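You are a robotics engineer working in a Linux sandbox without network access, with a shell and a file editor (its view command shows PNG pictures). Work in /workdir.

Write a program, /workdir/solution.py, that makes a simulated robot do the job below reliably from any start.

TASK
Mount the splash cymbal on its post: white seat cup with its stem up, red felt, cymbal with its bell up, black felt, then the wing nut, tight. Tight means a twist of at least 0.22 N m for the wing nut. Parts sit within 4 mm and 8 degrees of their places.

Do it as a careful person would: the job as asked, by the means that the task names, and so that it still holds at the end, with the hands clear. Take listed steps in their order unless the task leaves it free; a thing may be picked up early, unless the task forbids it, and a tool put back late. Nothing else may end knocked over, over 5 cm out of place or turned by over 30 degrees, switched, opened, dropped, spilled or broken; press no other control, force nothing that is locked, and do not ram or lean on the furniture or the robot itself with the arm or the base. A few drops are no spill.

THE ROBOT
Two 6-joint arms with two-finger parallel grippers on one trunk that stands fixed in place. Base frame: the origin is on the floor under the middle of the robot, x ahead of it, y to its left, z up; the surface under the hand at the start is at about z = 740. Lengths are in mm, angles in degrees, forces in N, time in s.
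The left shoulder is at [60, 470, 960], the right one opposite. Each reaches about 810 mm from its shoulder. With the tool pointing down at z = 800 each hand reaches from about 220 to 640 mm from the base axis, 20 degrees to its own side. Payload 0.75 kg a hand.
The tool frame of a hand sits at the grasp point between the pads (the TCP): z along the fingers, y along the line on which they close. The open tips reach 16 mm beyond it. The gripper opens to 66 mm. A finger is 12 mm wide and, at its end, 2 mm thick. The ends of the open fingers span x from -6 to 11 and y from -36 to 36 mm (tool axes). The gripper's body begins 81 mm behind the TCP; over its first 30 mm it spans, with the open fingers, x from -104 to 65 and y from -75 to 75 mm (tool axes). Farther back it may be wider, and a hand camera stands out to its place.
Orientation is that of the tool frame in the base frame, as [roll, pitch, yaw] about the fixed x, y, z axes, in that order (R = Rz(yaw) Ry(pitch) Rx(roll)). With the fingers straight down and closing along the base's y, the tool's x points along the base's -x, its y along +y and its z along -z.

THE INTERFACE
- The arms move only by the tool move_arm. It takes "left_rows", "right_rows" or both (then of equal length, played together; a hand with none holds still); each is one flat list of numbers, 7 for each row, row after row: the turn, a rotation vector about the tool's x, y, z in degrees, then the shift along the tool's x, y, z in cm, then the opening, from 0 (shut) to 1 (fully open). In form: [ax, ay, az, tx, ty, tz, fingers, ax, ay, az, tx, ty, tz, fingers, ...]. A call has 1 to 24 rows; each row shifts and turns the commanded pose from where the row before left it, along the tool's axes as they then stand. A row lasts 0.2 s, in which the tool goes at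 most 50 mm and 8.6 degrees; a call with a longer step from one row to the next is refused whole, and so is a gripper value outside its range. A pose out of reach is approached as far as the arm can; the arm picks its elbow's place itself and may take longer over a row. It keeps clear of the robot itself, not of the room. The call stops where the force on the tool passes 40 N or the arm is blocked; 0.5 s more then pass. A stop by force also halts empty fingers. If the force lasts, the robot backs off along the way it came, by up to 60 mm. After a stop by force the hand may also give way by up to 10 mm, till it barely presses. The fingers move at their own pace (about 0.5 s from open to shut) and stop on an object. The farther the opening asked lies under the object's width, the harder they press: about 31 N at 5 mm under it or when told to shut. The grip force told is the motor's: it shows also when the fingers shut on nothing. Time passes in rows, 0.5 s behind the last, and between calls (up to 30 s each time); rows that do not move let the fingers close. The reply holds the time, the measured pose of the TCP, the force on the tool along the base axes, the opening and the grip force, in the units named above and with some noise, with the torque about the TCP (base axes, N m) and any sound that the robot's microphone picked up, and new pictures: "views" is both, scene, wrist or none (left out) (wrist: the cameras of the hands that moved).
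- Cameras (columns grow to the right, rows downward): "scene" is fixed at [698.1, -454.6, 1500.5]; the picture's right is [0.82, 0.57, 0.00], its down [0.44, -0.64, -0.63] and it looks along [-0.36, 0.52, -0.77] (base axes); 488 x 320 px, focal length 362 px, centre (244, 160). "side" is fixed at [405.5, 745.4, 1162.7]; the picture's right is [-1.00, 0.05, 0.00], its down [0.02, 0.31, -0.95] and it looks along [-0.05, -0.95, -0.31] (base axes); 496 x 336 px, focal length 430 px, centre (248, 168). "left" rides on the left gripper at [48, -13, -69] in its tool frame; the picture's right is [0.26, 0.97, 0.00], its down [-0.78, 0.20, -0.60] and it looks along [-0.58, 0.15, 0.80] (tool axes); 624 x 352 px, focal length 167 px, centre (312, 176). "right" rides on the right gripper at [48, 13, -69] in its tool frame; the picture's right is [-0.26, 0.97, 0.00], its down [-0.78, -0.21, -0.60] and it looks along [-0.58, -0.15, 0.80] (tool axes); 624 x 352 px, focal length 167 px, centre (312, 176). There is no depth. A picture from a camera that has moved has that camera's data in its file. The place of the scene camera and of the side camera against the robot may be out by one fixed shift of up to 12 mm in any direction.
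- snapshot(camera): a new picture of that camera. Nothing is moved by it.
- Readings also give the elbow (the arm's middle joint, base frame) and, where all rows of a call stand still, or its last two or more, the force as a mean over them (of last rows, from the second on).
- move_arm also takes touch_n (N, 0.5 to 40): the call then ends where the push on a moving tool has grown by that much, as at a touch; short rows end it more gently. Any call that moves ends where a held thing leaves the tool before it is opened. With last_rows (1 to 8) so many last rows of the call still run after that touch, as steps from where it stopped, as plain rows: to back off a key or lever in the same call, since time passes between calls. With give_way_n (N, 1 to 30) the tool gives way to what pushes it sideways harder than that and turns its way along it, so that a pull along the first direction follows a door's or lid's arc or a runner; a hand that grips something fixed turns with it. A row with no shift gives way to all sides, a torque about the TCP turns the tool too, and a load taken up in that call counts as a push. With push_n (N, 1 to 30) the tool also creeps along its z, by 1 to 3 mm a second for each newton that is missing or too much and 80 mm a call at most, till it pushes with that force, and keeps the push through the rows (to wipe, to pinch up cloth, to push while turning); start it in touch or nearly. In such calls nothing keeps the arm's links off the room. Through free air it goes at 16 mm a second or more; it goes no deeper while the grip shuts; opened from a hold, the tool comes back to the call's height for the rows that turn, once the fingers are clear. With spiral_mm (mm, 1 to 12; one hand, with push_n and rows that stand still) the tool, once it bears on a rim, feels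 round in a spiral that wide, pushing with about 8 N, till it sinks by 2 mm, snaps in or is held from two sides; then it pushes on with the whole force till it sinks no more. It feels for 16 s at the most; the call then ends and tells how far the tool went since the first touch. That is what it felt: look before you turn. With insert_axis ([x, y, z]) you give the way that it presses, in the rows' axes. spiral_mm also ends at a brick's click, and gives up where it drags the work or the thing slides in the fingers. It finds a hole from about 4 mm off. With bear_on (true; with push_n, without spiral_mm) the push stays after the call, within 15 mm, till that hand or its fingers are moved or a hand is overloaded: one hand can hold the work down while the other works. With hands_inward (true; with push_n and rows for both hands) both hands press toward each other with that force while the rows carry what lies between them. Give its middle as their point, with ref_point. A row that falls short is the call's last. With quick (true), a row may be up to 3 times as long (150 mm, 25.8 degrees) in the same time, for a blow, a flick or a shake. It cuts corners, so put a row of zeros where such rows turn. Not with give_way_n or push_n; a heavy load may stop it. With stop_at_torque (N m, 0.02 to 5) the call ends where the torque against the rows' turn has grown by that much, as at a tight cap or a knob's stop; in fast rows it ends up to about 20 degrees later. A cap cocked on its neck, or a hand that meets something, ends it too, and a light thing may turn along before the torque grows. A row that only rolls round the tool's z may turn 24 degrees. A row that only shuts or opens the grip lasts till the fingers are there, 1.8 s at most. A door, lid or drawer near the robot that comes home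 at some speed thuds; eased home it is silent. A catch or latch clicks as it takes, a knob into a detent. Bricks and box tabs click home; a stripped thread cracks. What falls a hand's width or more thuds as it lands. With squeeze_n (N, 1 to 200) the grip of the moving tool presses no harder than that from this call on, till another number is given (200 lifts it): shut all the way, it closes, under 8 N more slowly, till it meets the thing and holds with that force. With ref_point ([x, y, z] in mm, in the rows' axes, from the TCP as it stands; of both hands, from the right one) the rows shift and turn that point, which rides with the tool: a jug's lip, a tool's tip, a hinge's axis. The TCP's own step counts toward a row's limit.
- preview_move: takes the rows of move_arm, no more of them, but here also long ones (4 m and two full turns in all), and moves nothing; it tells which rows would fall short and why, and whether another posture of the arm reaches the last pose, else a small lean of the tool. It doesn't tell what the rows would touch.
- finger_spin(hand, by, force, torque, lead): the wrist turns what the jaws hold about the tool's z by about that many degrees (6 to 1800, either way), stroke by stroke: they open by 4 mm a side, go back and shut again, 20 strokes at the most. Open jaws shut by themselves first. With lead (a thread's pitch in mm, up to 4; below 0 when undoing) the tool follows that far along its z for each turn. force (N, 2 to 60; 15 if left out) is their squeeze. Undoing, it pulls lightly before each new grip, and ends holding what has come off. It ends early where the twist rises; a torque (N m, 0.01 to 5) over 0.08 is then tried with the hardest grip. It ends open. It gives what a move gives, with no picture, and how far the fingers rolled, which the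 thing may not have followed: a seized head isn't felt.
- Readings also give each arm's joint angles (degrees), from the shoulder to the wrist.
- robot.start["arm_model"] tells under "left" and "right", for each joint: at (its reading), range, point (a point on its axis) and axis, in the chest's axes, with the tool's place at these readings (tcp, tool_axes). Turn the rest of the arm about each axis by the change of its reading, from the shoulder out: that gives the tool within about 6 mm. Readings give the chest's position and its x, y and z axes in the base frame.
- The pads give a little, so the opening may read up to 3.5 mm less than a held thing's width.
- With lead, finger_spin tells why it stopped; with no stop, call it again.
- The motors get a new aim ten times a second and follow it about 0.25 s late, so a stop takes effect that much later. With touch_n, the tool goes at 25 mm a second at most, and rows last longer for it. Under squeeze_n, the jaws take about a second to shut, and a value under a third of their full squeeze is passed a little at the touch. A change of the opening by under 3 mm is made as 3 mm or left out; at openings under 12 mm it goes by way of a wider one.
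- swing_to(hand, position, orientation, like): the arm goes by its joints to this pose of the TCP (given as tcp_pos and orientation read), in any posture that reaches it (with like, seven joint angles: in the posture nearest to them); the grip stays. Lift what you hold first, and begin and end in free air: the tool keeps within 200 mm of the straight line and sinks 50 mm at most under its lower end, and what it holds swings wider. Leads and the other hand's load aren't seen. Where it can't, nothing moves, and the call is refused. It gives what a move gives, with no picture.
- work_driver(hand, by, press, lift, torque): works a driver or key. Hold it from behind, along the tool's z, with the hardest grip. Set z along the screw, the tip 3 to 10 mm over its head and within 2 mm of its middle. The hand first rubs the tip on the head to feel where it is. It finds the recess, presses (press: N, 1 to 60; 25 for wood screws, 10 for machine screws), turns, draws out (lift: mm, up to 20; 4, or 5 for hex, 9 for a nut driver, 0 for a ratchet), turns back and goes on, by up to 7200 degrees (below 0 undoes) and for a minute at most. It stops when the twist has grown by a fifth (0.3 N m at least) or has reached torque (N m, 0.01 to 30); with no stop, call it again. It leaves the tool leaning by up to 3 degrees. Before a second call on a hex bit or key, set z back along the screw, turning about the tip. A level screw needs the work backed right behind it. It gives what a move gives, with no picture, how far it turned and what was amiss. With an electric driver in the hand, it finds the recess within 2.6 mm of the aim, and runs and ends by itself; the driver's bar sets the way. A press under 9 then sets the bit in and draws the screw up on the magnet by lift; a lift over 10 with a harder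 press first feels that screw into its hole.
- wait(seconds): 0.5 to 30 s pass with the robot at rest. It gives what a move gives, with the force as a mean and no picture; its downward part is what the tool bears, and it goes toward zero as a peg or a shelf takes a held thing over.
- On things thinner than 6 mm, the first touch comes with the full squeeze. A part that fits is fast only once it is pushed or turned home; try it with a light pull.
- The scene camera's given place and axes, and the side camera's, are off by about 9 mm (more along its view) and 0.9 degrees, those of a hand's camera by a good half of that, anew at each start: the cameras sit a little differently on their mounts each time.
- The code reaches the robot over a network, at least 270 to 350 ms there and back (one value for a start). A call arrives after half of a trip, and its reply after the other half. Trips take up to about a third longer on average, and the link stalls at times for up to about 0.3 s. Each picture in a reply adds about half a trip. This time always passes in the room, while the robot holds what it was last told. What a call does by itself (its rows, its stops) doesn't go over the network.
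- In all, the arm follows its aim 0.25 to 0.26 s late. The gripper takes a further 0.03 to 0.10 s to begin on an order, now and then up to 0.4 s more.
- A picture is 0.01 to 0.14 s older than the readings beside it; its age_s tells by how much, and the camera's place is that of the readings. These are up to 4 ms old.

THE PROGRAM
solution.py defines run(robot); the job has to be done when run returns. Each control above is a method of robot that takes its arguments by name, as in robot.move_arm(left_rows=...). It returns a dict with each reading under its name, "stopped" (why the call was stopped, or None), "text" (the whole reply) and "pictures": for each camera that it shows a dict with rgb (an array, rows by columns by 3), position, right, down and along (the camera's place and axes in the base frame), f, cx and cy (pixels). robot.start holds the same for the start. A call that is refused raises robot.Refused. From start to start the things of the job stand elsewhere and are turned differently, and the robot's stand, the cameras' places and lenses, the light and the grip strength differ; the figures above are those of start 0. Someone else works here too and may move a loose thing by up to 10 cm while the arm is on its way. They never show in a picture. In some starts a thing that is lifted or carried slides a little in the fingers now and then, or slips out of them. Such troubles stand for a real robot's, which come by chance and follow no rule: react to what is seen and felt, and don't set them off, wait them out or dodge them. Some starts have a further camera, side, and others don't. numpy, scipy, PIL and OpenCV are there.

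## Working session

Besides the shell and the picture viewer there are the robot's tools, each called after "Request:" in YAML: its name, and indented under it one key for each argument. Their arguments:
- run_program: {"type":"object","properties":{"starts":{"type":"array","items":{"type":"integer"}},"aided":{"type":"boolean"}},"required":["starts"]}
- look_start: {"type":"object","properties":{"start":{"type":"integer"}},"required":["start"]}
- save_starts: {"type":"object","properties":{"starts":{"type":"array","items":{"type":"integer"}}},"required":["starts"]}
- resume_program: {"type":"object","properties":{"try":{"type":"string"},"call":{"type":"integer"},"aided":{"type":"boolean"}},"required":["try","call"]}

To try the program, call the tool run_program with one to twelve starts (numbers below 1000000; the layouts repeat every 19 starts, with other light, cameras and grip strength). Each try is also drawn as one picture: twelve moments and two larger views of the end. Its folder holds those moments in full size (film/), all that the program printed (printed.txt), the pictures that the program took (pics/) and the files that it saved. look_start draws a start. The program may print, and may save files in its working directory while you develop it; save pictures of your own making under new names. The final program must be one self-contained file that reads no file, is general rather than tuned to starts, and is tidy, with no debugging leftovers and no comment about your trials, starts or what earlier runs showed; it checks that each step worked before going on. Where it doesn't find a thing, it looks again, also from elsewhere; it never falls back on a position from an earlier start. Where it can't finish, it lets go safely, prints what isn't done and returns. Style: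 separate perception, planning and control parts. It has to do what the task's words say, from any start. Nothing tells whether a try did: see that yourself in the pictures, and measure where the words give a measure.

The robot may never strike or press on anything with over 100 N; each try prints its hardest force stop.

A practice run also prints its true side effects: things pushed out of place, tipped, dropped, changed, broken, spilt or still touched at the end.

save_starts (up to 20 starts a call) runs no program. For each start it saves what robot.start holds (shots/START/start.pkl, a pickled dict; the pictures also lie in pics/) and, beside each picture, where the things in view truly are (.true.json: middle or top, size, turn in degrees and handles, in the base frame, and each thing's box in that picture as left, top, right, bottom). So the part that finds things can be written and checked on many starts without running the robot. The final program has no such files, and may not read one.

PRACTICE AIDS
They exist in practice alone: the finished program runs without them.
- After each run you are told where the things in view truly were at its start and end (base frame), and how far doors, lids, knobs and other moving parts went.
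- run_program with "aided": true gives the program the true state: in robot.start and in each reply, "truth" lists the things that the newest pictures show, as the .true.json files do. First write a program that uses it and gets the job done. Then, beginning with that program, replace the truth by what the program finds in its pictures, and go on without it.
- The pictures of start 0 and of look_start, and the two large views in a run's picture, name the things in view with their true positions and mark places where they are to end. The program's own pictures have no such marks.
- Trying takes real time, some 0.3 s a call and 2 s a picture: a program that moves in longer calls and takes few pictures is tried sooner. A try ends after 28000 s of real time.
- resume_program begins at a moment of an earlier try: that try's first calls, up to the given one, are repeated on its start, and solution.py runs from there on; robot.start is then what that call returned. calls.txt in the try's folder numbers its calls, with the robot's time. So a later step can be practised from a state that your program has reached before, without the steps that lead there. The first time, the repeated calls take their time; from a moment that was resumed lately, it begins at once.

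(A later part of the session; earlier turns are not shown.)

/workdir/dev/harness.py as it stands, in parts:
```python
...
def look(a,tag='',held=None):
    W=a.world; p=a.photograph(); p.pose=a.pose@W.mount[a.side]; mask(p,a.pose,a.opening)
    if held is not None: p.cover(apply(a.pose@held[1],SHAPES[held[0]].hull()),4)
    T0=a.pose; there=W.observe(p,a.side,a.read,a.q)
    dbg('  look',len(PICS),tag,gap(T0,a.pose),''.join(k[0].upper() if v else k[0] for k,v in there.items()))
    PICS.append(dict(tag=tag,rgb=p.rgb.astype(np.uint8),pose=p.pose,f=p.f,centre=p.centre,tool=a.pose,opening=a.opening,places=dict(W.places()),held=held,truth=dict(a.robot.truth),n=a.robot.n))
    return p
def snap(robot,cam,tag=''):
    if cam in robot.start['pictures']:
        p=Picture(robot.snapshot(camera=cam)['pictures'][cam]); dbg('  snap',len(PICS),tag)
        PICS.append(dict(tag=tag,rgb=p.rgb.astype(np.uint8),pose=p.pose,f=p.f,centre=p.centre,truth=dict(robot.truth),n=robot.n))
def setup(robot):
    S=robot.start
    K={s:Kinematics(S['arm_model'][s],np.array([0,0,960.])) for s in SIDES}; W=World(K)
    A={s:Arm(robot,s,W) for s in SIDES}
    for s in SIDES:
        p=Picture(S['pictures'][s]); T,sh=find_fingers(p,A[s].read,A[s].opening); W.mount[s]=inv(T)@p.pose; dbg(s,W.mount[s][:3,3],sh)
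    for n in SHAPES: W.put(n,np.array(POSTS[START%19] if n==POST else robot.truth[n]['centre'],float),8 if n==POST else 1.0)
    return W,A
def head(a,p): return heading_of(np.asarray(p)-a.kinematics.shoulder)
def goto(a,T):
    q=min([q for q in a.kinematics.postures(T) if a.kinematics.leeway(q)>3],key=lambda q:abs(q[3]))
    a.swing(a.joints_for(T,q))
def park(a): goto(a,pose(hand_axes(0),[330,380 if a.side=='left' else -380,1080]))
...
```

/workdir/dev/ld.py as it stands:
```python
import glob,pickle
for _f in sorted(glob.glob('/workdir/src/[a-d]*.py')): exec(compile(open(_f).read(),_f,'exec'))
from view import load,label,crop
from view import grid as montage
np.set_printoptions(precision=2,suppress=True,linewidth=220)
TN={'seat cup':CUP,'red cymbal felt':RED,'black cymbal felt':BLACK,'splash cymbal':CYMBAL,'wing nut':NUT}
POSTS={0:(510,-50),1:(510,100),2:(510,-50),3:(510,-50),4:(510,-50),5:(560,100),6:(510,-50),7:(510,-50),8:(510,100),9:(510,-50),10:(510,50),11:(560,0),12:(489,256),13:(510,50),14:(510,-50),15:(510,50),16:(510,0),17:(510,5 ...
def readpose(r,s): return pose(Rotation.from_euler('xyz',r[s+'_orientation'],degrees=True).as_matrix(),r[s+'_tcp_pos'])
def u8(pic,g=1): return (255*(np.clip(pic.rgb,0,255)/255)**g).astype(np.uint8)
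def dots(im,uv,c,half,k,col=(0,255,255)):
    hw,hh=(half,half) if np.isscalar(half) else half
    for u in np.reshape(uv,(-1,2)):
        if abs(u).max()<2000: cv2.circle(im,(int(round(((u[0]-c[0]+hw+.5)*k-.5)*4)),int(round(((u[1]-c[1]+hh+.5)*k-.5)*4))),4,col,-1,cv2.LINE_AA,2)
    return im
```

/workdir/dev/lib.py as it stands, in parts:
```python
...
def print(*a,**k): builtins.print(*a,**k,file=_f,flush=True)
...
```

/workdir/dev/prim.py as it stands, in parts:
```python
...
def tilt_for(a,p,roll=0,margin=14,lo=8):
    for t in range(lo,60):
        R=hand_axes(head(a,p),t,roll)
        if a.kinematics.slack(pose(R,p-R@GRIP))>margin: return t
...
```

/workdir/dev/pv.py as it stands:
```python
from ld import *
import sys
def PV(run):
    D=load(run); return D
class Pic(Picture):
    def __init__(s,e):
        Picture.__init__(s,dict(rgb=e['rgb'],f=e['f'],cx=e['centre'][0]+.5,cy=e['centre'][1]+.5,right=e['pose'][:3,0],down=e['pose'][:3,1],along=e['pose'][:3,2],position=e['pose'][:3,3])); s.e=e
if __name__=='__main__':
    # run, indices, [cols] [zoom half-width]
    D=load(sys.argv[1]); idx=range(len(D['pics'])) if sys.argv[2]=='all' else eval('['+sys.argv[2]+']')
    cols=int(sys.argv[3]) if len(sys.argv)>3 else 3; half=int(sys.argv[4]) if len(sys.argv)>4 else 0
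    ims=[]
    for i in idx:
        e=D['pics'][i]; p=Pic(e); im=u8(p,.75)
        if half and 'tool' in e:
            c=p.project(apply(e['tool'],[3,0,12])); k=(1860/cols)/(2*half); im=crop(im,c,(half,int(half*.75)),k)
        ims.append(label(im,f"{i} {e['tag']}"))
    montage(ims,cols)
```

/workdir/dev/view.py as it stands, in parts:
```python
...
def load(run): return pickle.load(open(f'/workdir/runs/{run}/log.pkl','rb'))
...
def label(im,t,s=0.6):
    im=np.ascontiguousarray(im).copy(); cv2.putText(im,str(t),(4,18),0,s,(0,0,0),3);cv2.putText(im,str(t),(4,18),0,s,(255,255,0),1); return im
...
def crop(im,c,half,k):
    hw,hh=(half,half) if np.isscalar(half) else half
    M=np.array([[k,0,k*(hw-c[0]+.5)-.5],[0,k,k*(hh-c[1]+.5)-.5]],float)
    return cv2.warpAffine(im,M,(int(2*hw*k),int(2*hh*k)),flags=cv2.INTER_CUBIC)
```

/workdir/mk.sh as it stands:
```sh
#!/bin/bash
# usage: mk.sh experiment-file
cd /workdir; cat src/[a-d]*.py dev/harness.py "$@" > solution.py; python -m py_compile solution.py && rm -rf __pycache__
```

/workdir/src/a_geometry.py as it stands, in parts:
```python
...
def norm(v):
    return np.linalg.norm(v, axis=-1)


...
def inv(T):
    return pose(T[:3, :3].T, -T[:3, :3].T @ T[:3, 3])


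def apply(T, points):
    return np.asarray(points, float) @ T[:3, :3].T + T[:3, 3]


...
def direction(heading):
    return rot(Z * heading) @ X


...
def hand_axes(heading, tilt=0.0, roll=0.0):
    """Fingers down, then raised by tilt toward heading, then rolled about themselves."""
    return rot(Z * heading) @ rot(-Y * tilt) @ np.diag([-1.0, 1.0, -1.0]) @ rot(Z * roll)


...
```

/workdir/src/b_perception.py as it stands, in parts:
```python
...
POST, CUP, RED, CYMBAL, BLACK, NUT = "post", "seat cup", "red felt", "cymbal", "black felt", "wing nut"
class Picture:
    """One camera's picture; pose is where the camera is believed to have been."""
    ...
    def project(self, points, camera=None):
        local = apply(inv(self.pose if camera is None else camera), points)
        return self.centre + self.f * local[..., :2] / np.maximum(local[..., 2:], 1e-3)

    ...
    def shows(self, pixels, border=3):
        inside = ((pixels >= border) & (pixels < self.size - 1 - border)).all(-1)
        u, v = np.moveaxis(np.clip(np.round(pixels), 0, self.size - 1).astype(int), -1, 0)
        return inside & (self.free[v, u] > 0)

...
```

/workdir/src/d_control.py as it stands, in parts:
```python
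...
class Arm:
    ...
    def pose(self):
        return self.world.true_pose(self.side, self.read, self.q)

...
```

View /workdir/v/a.png

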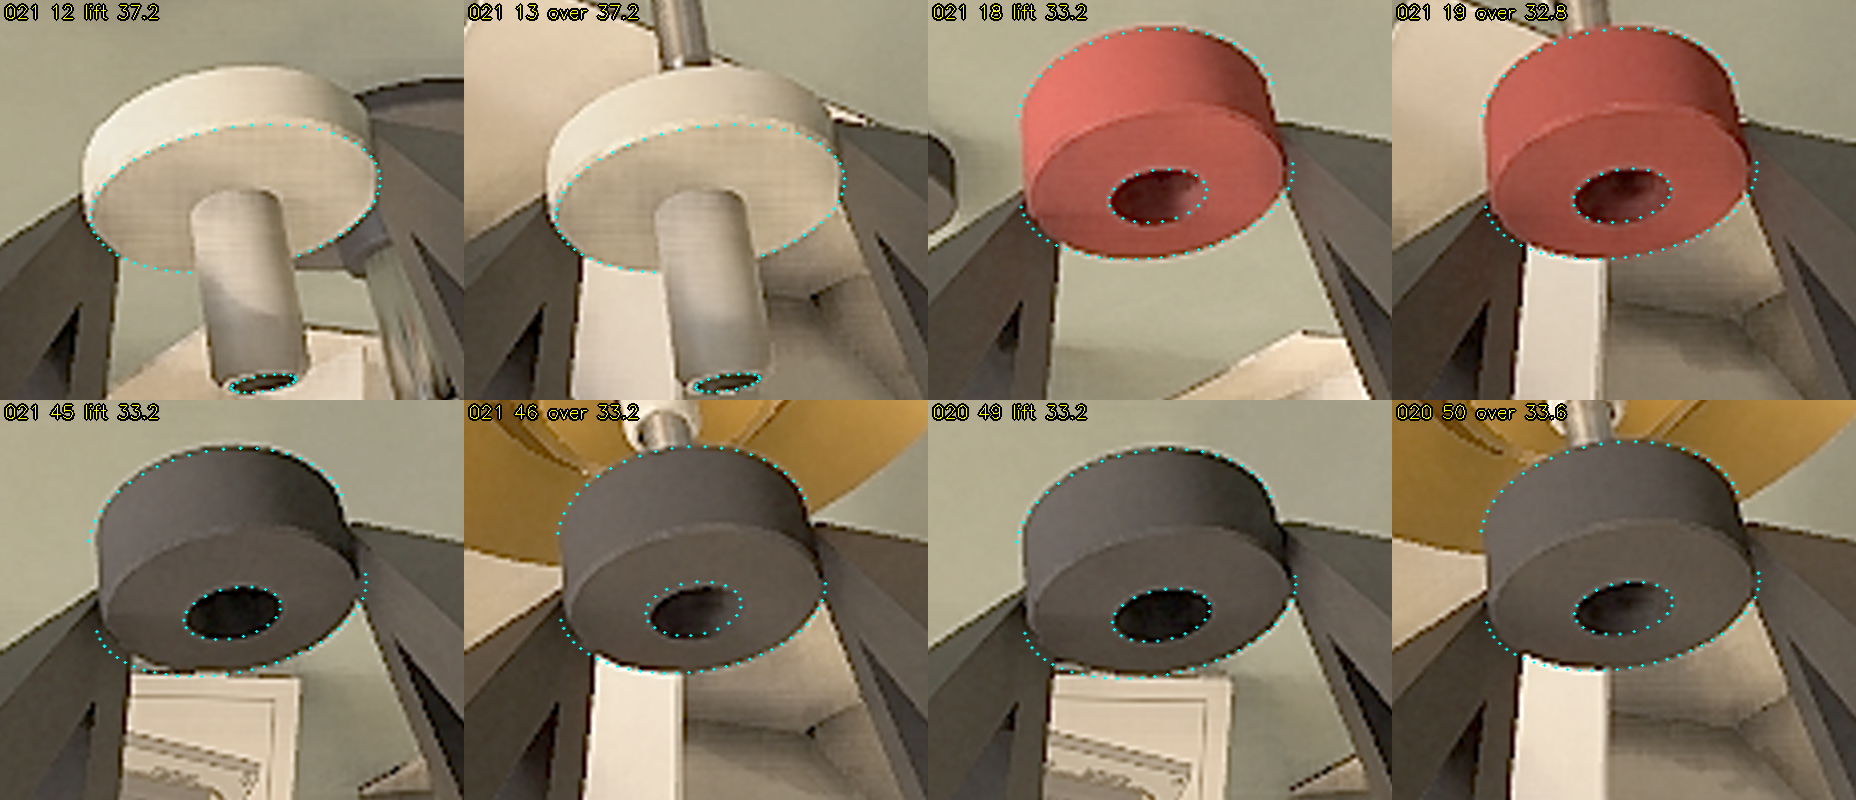

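```bash
cd /workdir/dev; python - <<'E'
from pv import *
import json
ims=[]
D=load('020_start29')
for i,e in enumerate(D['pics']):
    p=Pic(e); c3=np.array(e['truth'][NUT]['centre'],float); c=p.project(c3); d=apply(inv(p.pose),c3)[2]
    if p.shows(c,20) and d>0 and i in (0,1,4,5,6,9,10,53,54,55,56,58,59,60,61,62,63,64):
        half=int(p.f*40/d); ims.append(label(crop(u8(p,.8),c,half,230/(2*half))[:230,:230],f"{i} {e['tag']} {d:.0f}",.45))
for s in range(0,19):
    S=pickle.load(open(f'/workdir/shots/{s}/start.pkl','rb'))
    for cam in ('left','right'):
        tr=json.load(open(glob.glob(f'/workdir/shots/{s}/pics/*{cam}.true.json')[0])); tr=tr if isinstance(tr,list) else tr.get('things',tr)
        t=[t for t in tr if t['name']=='wing nut']
        if t and len(ims)<32:
            p=Picture(S['pictures'][cam]); b=t[0]['box']; c=np.array([b[0]+b[2],b[1]+b[3]])/2; half=18
            if p.shows(c,20): ims.append(label(crop(u8(p,.8),c,half,230/(2*half))[:230,:230],f"s{s}",.45)); break
montage(ims,8)
E
```

```text
Traceback (most recent call last):
  File "<stdin>", line 15, in <module>
KeyError: 'box'
```

View /workdir/v/a.png

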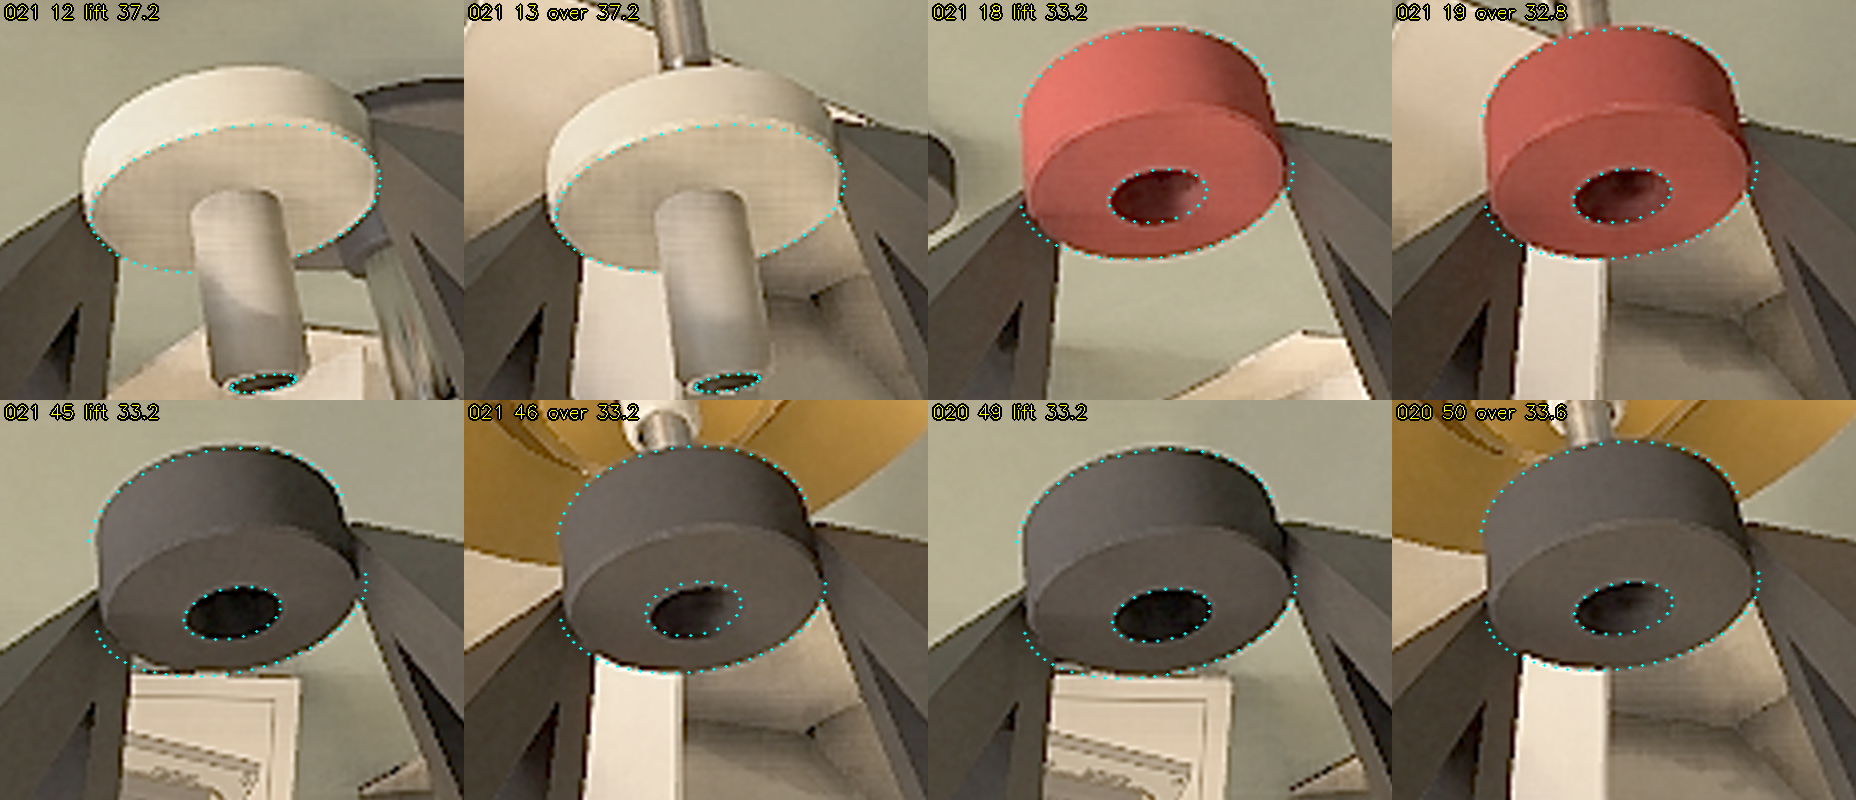

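```bash
cd /workdir; python - <<'E'
import pickle,numpy as np
for s in range(0,19,2):
    S=pickle.load(open(f'shots/{s}/start.pkl','rb')); print(s,np.round(S['left_tcp_pos']),np.round(S['right_tcp_pos']),np.round(S['left_orientation']),list(S['pictures']))
print(np.array(S['arm_model']['left']['range']).T, np.array(S['arm_model']['right']['range']).T)
E
cat > dev/e15.py <<'E'
def experiment(robot):
    W,A=setup(robot); l,r=A['left'],A['right']
    for c in ('scene','side'): snap(robot,c,c)
    for a in (l,r): look(a,'start')
    park(r)
    for a,s in ((l,1),(r,-1)):
        for p,ro in (([340,260*s,1030],0),([380,60*s,1030],0),([400,60*s,1030],100),([400,60*s,1030],-100),([350,-60*s,1000],0)):
            T=pose(hand_axes(0,0,ro),p); goto(a,T); look(a,'survey')
        if s==1: park(l)
    c=np.array(robot.truth[NUT]['centre'],float); a=min(A.values(),key=lambda a:norm(c-a.kinematics.shoulder))
    if a is l: park(r)
    h=head(a,c)
    for z,back,t,dh in ((180,60,12,0),(130,40,12,0),(125,0,25,20)):
        p=c+[0,0,z]-back*direction(h); t=max(t,tilt_for(a,p)); goto(a,pose(hand_axes(h+dh,t),p)); look(a,'nut')
    goto(a,pose(hand_axes(h,t),c+[0,0,230]-80*direction(h)))
E
./mk.sh dev/prim.py dev/e15.py
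```

```text
0 [ 280.   79. 1066.] [ 303. -185. 1114.] [179.  -0. 180.] ['scene', 'right', 'left', 'side']
2 [ 276.   90. 1078.] [ 357. -218. 1074.] [179.  -0. 180.] ['scene', 'right', 'left', 'side']
4 [ 344.   83. 1012.] [ 360. -212. 1049.] [179.  -0. 180.] ['scene', 'right', 'left', 'side']
6 [ 345.   80. 1012.] [ 307. -177. 1126.] [179.  -0. 180.] ['scene', 'right', 'left', 'side']
8 [ 332.  254. 1045.] [ 279.  -78. 1066.] [180.  -0. 180.] ['scene', 'right', 'left', 'side']
10 [ 324.  142. 1045.] [ 334. -119. 1041.] [ 179.   -0. -180.] ['scene', 'right', 'left', 'side']
12 [ 432.  408. 1061.] [ 290.   -3. 1052.] [180.  -1. 180.] ['scene', 'right', 'left', 'side']
14 [ 341.   95. 1012.] [ 301. -188. 1112.] [179.  -0. 180.] ['scene', 'right', 'left', 'side']
16 [ 319.  154. 1053.] [ 376. -184. 1012.] [180.  -0. 180.] ['scene', 'right', 'left', 'side']
18 [ 325.  142. 1012.] [ 329. -132. 1059.] [179.  -0. 180.] ['scene', 'right', 'left', 'side']
[[-175. -104.    0.    2. -175. -105. -175.]
 [ 175.   70.    0.  178.  175.  126.  175.]] [[-175. -104.    0.    2. -175. -105. -175.]
 [ 175.   70.    0.  178.  175.  126.  175.]]
```

Request:
run_program:
  starts: [38,39,40,41,42,43,44,45,46,47]
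  aided: true

```text
start 38: the program ran to its end; ended at 44 s after 33 calls; force stops 0; side effects: none; picture: runs/023_start38/film.png
truly, at the start (base frame, mm): seat cup middle [368.0, -63.0, 756.0], turned -102.0 degrees; red cymbal felt middle [554.0, -228.0, 746.0], turned -51.0 degrees; splash cymbal middle [466.0, 162.0, 794.0], turned -100.0 degrees; black cymbal felt middle [462.0, -162.0, 746.0], turned 18.0 degrees; wing nut middle [621.0, -116.0, 750.0], turned -157.0 degrees; cymbal rest middle [466.0, 162.0, 775.0], turned -100.0 degrees; amplifier leaflet middle [696.0, 170.0, 873.0], turned 90.0 degrees; brass base plate middle [450.0, -465.0, 761.0], turned -90.0 degrees
truly, at the end (base frame, mm): seat cup middle [368.0, -63.0, 756.0], turned -102.0 degrees; red cymbal felt middle [554.0, -228.0, 746.0], turned -51.0 degrees; splash cymbal middle [466.0, 162.0, 794.0], turned -100.0 degrees; black cymbal felt middle [462.0, -162.0, 746.0], turned 18.0 degrees; wing nut middle [621.0, -116.0, 750.0], turned -157.0 degrees; pickup leaflet middle [724.0, -380.0, 873.0], turned -90.0 degrees; pickup cover middle [555.0, -465.0, 748.0], turned -93.0 degrees; brass base plate middle [450.0, -465.0, 761.0], turned -90.0 degrees; amplifier leaflet middle [696.0, 170.0, 873.0], turned 90.0 degrees; cymbal rest middle [466.0, 162.0, 775.0], turned -100.0 degrees; power tube middle [915.0, -127.0, 794.0], turned 90.0 degrees; rectifier tube middle [915.0, -185.0, 788.0], turned 90.0 degrees; power tube middle [915.0, -243.0, 794.0], turned 90.0 degrees

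start 39: the program ran to its end; ended at 44 s after 33 calls; force stops 0; side effects: none; picture: runs/023_start39/film.png
truly, at the start (base frame, mm): seat cup middle [379.0, 36.0, 756.0], turned 58.0 degrees; red cymbal felt middle [463.0, 203.0, 746.0], turned -75.0 degrees; splash cymbal middle [469.0, 321.0, 794.0], turned -111.0 degrees; black cymbal felt middle [352.0, -152.0, 746.0], turned -17.0 degrees; wing nut middle [506.0, -117.0, 750.0], turned -67.0 degrees; cymbal rest middle [469.0, 321.0, 775.0], turned -111.0 degrees; brass base plate middle [450.0, -315.0, 761.0], turned -90.0 degrees
truly, at the end (base frame, mm): seat cup middle [379.0, 36.0, 756.0], turned 58.0 degrees; red cymbal felt middle [463.0, 203.0, 746.0], turned -75.0 degrees; splash cymbal middle [469.0, 321.0, 794.0], turned -111.0 degrees; black cymbal felt middle [352.0, -152.0, 746.0], turned -17.0 degrees; wing nut middle [506.0, -117.0, 750.0], turned -67.0 degrees; brass base plate middle [450.0, -315.0, 761.0], turned -90.0 degrees; pickup cover middle [555.0, -315.0, 748.0], turned -93.0 degrees; pickup leaflet middle [724.0, -230.0, 873.0], turned -90.0 degrees; cymbal rest middle [469.0, 321.0, 775.0], turned -111.0 degrees; white spacer middle [430.0, -455.0, 747.0], turned -90.0 degrees

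start 40: the program ran to its end; ended at 43 s after 33 calls; force stops 0; side effects: none; picture: runs/023_start40/film.png
truly, at the start (base frame, mm): seat cup middle [382.0, -41.0, 756.0], turned 104.0 degrees; red cymbal felt middle [390.0, -314.0, 746.0], turned 42.0 degrees; splash cymbal middle [383.0, 144.0, 794.0], turned -109.0 degrees; black cymbal felt middle [423.0, -121.0, 746.0], turned 49.0 degrees; wing nut middle [608.0, -98.0, 750.0], turned -62.0 degrees; cymbal rest middle [383.0, 144.0, 775.0], turned -109.0 degrees; amplifier leaflet middle [696.0, 170.0, 873.0], turned 90.0 degrees
truly, at the end (base frame, mm): seat cup middle [382.0, -41.0, 756.0], turned 104.0 degrees; red cymbal felt middle [390.0, -314.0, 746.0], turned 42.0 degrees; splash cymbal middle [383.0, 144.0, 794.0], turned -109.0 degrees; black cymbal felt middle [423.0, -121.0, 746.0], turned 49.0 degrees; wing nut middle [608.0, -98.0, 750.0], turned -62.0 degrees; pickup leaflet middle [724.0, -380.0, 873.0], turned -90.0 degrees; amplifier leaflet middle [696.0, 170.0, 873.0], turned 90.0 degrees; pickup cover middle [555.0, -465.0, 748.0], turned -93.0 degrees; cymbal rest middle [383.0, 144.0, 775.0], turned -109.0 degrees; brass base plate middle [450.0, -465.0, 761.0], turned -90.0 degrees; power tube middle [915.0, -127.0, 794.0], turned 90.0 degrees; rectifier tube middle [915.0, -185.0, 788.0], turned 90.0 degrees; power tube middle [915.0, -243.0, 794.0], turned 90.0 degrees

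start 41: the program ran to its end; ended at 46 s after 33 calls; force stops 0; side effects: none; picture: runs/023_start41/film.png
truly, at the start (base frame, mm): seat cup middle [486.0, -194.0, 756.0], turned 142.0 degrees; red cymbal felt middle [512.0, -323.0, 746.0], turned -65.0 degrees; splash cymbal middle [398.0, 133.0, 794.0], turned -108.0 degrees; black cymbal felt middle [581.0, -127.0, 746.0], turned 35.0 degrees; wing nut middle [364.0, -281.0, 750.0], turned 54.0 degrees; cymbal rest middle [398.0, 133.0, 775.0], turned -108.0 degrees; brass base plate middle [450.0, -465.0, 761.0], turned -90.0 degrees; pickup cover middle [555.0, -465.0, 748.0], turned -93.0 degrees; pickup leaflet middle [724.0, -380.0, 873.0], turned -90.0 degrees; white spacer middle [430.0, -605.0, 747.0], turned -90.0 degrees; amplifier leaflet middle [696.0, 170.0, 873.0], turned 90.0 degrees
truly, at the end (base frame, mm): seat cup middle [486.0, -194.0, 756.0], turned 142.0 degrees; red cymbal felt middle [512.0, -323.0, 746.0], turned -65.0 degrees; splash cymbal middle [398.0, 133.0, 794.0], turned -108.0 degrees; black cymbal felt middle [581.0, -127.0, 746.0], turned 35.0 degrees; wing nut middle [364.0, -281.0, 750.0], turned 54.0 degrees; brass base plate middle [450.0, -465.0, 761.0], turned -90.0 degrees; pickup cover middle [555.0, -465.0, 748.0], turned -93.0 degrees; white spacer middle [430.0, -605.0, 747.0], turned -90.0 degrees; cymbal rest middle [398.0, 133.0, 775.0], turned -108.0 degrees; pickup leaflet middle [724.0, -380.0, 873.0], turned -90.0 degrees

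start 42: the program ran to its end; ended at 45 s after 33 calls; force stops 0; side effects: none; picture: runs/023_start42/film.png
truly, at the start (base frame, mm): seat cup middle [487.0, 168.0, 756.0], turned 114.0 degrees; red cymbal felt middle [587.0, -141.0, 746.0], turned 157.0 degrees; splash cymbal middle [450.0, 50.0, 794.0], turned -75.0 degrees; black cymbal felt middle [391.0, -307.0, 746.0], turned -177.0 degrees; wing nut middle [417.0, -55.0, 750.0], turned 54.0 degrees; cymbal rest middle [450.0, 50.0, 775.0], turned -75.0 degrees; brass base plate middle [450.0, -465.0, 761.0], turned -90.0 degrees; amplifier leaflet middle [696.0, 170.0, 873.0], turned 90.0 degrees; pickup cover middle [555.0, -465.0, 748.0], turned -93.0 degrees
truly, at the end (base frame, mm): seat cup middle [487.0, 168.0, 756.0], turned 114.0 degrees; red cymbal felt middle [587.0, -141.0, 746.0], turned 157.0 degrees; splash cymbal middle [450.0, 50.0, 794.0], turned -75.0 degrees; black cymbal felt middle [391.0, -307.0, 746.0], turned -177.0 degrees; wing nut middle [417.0, -55.0, 750.0], turned 54.0 degrees; cymbal rest middle [450.0, 50.0, 775.0], turned -75.0 degrees; brass base plate middle [450.0, -465.0, 761.0], turned -90.0 degrees

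start 43: the program ran to its end; ended at 47 s after 34 calls; force stops 0; side effects: none; picture: runs/023_start43/film.png
truly, at the start (base frame, mm): seat cup middle [457.0, 167.0, 756.0], turned -30.0 degrees; red cymbal felt middle [537.0, -54.0, 746.0], turned -101.0 degrees; splash cymbal middle [501.0, 328.0, 794.0], turned -87.0 degrees; black cymbal felt middle [447.0, 44.0, 746.0], turned 51.0 degrees; wing nut middle [560.0, 163.0, 750.0], turned -52.0 degrees; cymbal rest middle [501.0, 328.0, 775.0], turned -87.0 degrees; brass base plate middle [500.0, -315.0, 761.0], turned -90.0 degrees
truly, at the end (base frame, mm): seat cup middle [457.0, 167.0, 756.0], turned -30.0 degrees; red cymbal felt middle [537.0, -54.0, 746.0], turned -101.0 degrees; splash cymbal middle [501.0, 328.0, 794.0], turned -87.0 degrees; black cymbal felt middle [447.0, 44.0, 746.0], turned 51.0 degrees; wing nut middle [560.0, 163.0, 750.0], turned -52.0 degrees; cymbal rest middle [501.0, 328.0, 775.0], turned -87.0 degrees; amplifier leaflet middle [746.0, 320.0, 873.0], turned 90.0 degrees; brass base plate middle [500.0, -315.0, 761.0], turned -90.0 degrees; white spacer middle [480.0, -455.0, 747.0], turned -90.0 degrees; pickup cover middle [605.0, -315.0, 748.0], turned -93.0 degrees

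start 44: the program ran to its end; ended at 45 s after 33 calls; force stops 0; side effects: none; picture: runs/023_start44/film.png
truly, at the start (base frame, mm): seat cup middle [503.0, -126.0, 756.0], turned -46.0 degrees; red cymbal felt middle [537.0, -195.0, 746.0], turned -68.0 degrees; splash cymbal middle [390.0, 102.0, 794.0], turned -90.0 degrees; black cymbal felt middle [392.0, -21.0, 746.0], turned 134.0 degrees; wing nut middle [384.0, -120.0, 750.0], turned -50.0 degrees; cymbal rest middle [390.0, 102.0, 775.0], turned -90.0 degrees; brass base plate middle [450.0, -465.0, 761.0], turned -90.0 degrees; amplifier leaflet middle [696.0, 170.0, 873.0], turned 90.0 degrees; pickup cover middle [555.0, -465.0, 748.0], turned -93.0 degrees
truly, at the end (base frame, mm): seat cup middle [503.0, -126.0, 756.0], turned -46.0 degrees; red cymbal felt middle [537.0, -195.0, 746.0], turned -68.0 degrees; splash cymbal middle [390.0, 102.0, 794.0], turned -90.0 degrees; black cymbal felt middle [392.0, -21.0, 746.0], turned 134.0 degrees; wing nut middle [384.0, -120.0, 750.0], turned -50.0 degrees; cymbal rest middle [390.0, 102.0, 775.0], turned -90.0 degrees; brass base plate middle [450.0, -465.0, 761.0], turned -90.0 degrees; pickup cover middle [555.0, -465.0, 748.0], turned -93.0 degrees

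start 45: the program ran to its end; ended at 46 s after 33 calls; force stops 0; side effects: none; picture: runs/023_start45/film.png
truly, at the start (base frame, mm): seat cup middle [303.0, -231.0, 756.0], turned -98.0 degrees; red cymbal felt middle [585.0, -128.0, 746.0], turned -28.0 degrees; splash cymbal middle [435.0, 131.0, 794.0], turned -124.0 degrees; black cymbal felt middle [386.0, -86.0, 746.0], turned 70.0 degrees; wing nut middle [365.0, -226.0, 750.0], turned 172.0 degrees; cymbal rest middle [435.0, 131.0, 775.0], turned -124.0 degrees; brass base plate middle [450.0, -465.0, 761.0], turned -90.0 degrees; pickup cover middle [555.0, -465.0, 748.0], turned -93.0 degrees
truly, at the end (base frame, mm): seat cup middle [303.0, -231.0, 756.0], turned -98.0 degrees; red cymbal felt middle [585.0, -128.0, 746.0], turned -28.0 degrees; splash cymbal middle [435.0, 131.0, 794.0], turned -124.0 degrees; black cymbal felt middle [386.0, -86.0, 746.0], turned 70.0 degrees; wing nut middle [365.0, -226.0, 750.0], turned 172.0 degrees; brass base plate middle [450.0, -465.0, 761.0], turned -90.0 degrees; plate rest middle [450.0, -465.0, 747.0], turned -90.0 degrees; pickup cover middle [555.0, -465.0, 748.0], turned -93.0 degrees; cymbal rest middle [435.0, 131.0, 775.0], turned -124.0 degrees

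start 46: the program ran to its end; ended at 47 s after 34 calls; force stops 0; side effects: none; picture: runs/023_start46/film.png
truly, at the start (base frame, mm): seat cup middle [599.0, 33.0, 756.0], turned -119.0 degrees; red cymbal felt middle [504.0, -110.0, 746.0], turned 108.0 degrees; splash cymbal middle [430.0, 313.0, 794.0], turned -126.0 degrees; black cymbal felt middle [537.0, 188.0, 746.0], turned -50.0 degrees; wing nut middle [396.0, 138.0, 750.0], turned 88.0 degrees; cymbal rest middle [430.0, 313.0, 775.0], turned -126.0 degrees; amplifier leaflet middle [696.0, 320.0, 873.0], turned 90.0 degrees
truly, at the end (base frame, mm): seat cup middle [599.0, 33.0, 756.0], turned -119.0 degrees; red cymbal felt middle [504.0, -110.0, 746.0], turned 108.0 degrees; splash cymbal middle [430.0, 313.0, 794.0], turned -126.0 degrees; black cymbal felt middle [537.0, 188.0, 746.0], turned -50.0 degrees; wing nut middle [396.0, 138.0, 750.0], turned 88.0 degrees; cymbal rest middle [430.0, 313.0, 775.0], turned -126.0 degrees; brass base plate middle [450.0, -315.0, 761.0], turned -90.0 degrees; white spacer middle [430.0, -455.0, 747.0], turned -90.0 degrees; plate rest middle [450.0, -315.0, 747.0], turned -90.0 degrees; pickup cover middle [555.0, -315.0, 748.0], turned -93.0 degrees; amplifier leaflet middle [696.0, 320.0, 873.0], turned 90.0 degrees

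start 47: the program ran to its end; ended at 43 s after 33 calls; force stops 0; side effects: none; picture: runs/023_start47/film.png
truly, at the start (base frame, mm): seat cup middle [475.0, -286.0, 756.0], turned -122.0 degrees; red cymbal felt middle [363.0, -40.0, 746.0], turned 60.0 degrees; splash cymbal middle [436.0, 119.0, 794.0], turned -103.0 degrees; black cymbal felt middle [424.0, -46.0, 746.0], turned 175.0 degrees; wing nut middle [469.0, -144.0, 750.0], turned -148.0 degrees; cymbal rest middle [436.0, 119.0, 775.0], turned -103.0 degrees; brass base plate middle [450.0, -465.0, 761.0], turned -90.0 degrees; amplifier leaflet middle [696.0, 170.0, 873.0], turned 90.0 degrees; pickup cover middle [555.0, -465.0, 748.0], turned -93.0 degrees
truly, at the end (base frame, mm): seat cup middle [475.0, -286.0, 756.0], turned -122.0 degrees; red cymbal felt middle [363.0, -40.0, 746.0], turned 60.0 degrees; splash cymbal middle [436.0, 119.0, 794.0], turned -103.0 degrees; black cymbal felt middle [424.0, -46.0, 746.0], turned 175.0 degrees; wing nut middle [469.0, -144.0, 750.0], turned -148.0 degrees; brass base plate middle [450.0, -465.0, 761.0], turned -90.0 degrees; cymbal rest middle [436.0, 119.0, 775.0], turned -103.0 degrees; pickup cover middle [555.0, -465.0, 748.0], turned -93.0 degrees; pickup leaflet middle [724.0, -380.0, 873.0], turned -90.0 degrees
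```

```bash
cd /workdir/dev; python - <<'E'
from pv import *
ims=[]
for s in range(38,48):
    D=load(f'023_start{s}'); best=[]
    for i,e in enumerate(D['pics']):
        p=Pic(e); c3=np.array(e['truth'][NUT]['centre'],float); c=p.project(c3); d=apply(inv(p.pose),c3)[2]
        if p.shows(c,15) and d>0 and e['tag'] in('survey','nut'):
            half=int(p.f*45/d); best.append((e['tag'],d,label(crop(u8(p,.9),c,half,180/(2*half))[:180,:180],f"{s} {i} {d:.0f}",.4)))
    sv=sorted([b for b in best if b[0]=='survey'],key=lambda b:b[1]); ims.append([sv[len(sv)//2][2]]+[b[2] for b in best if b[0]=='nut'][:2])
montage([r[k] for k in range(3) for r in ims],10)
E
```

```text
(no output)
```

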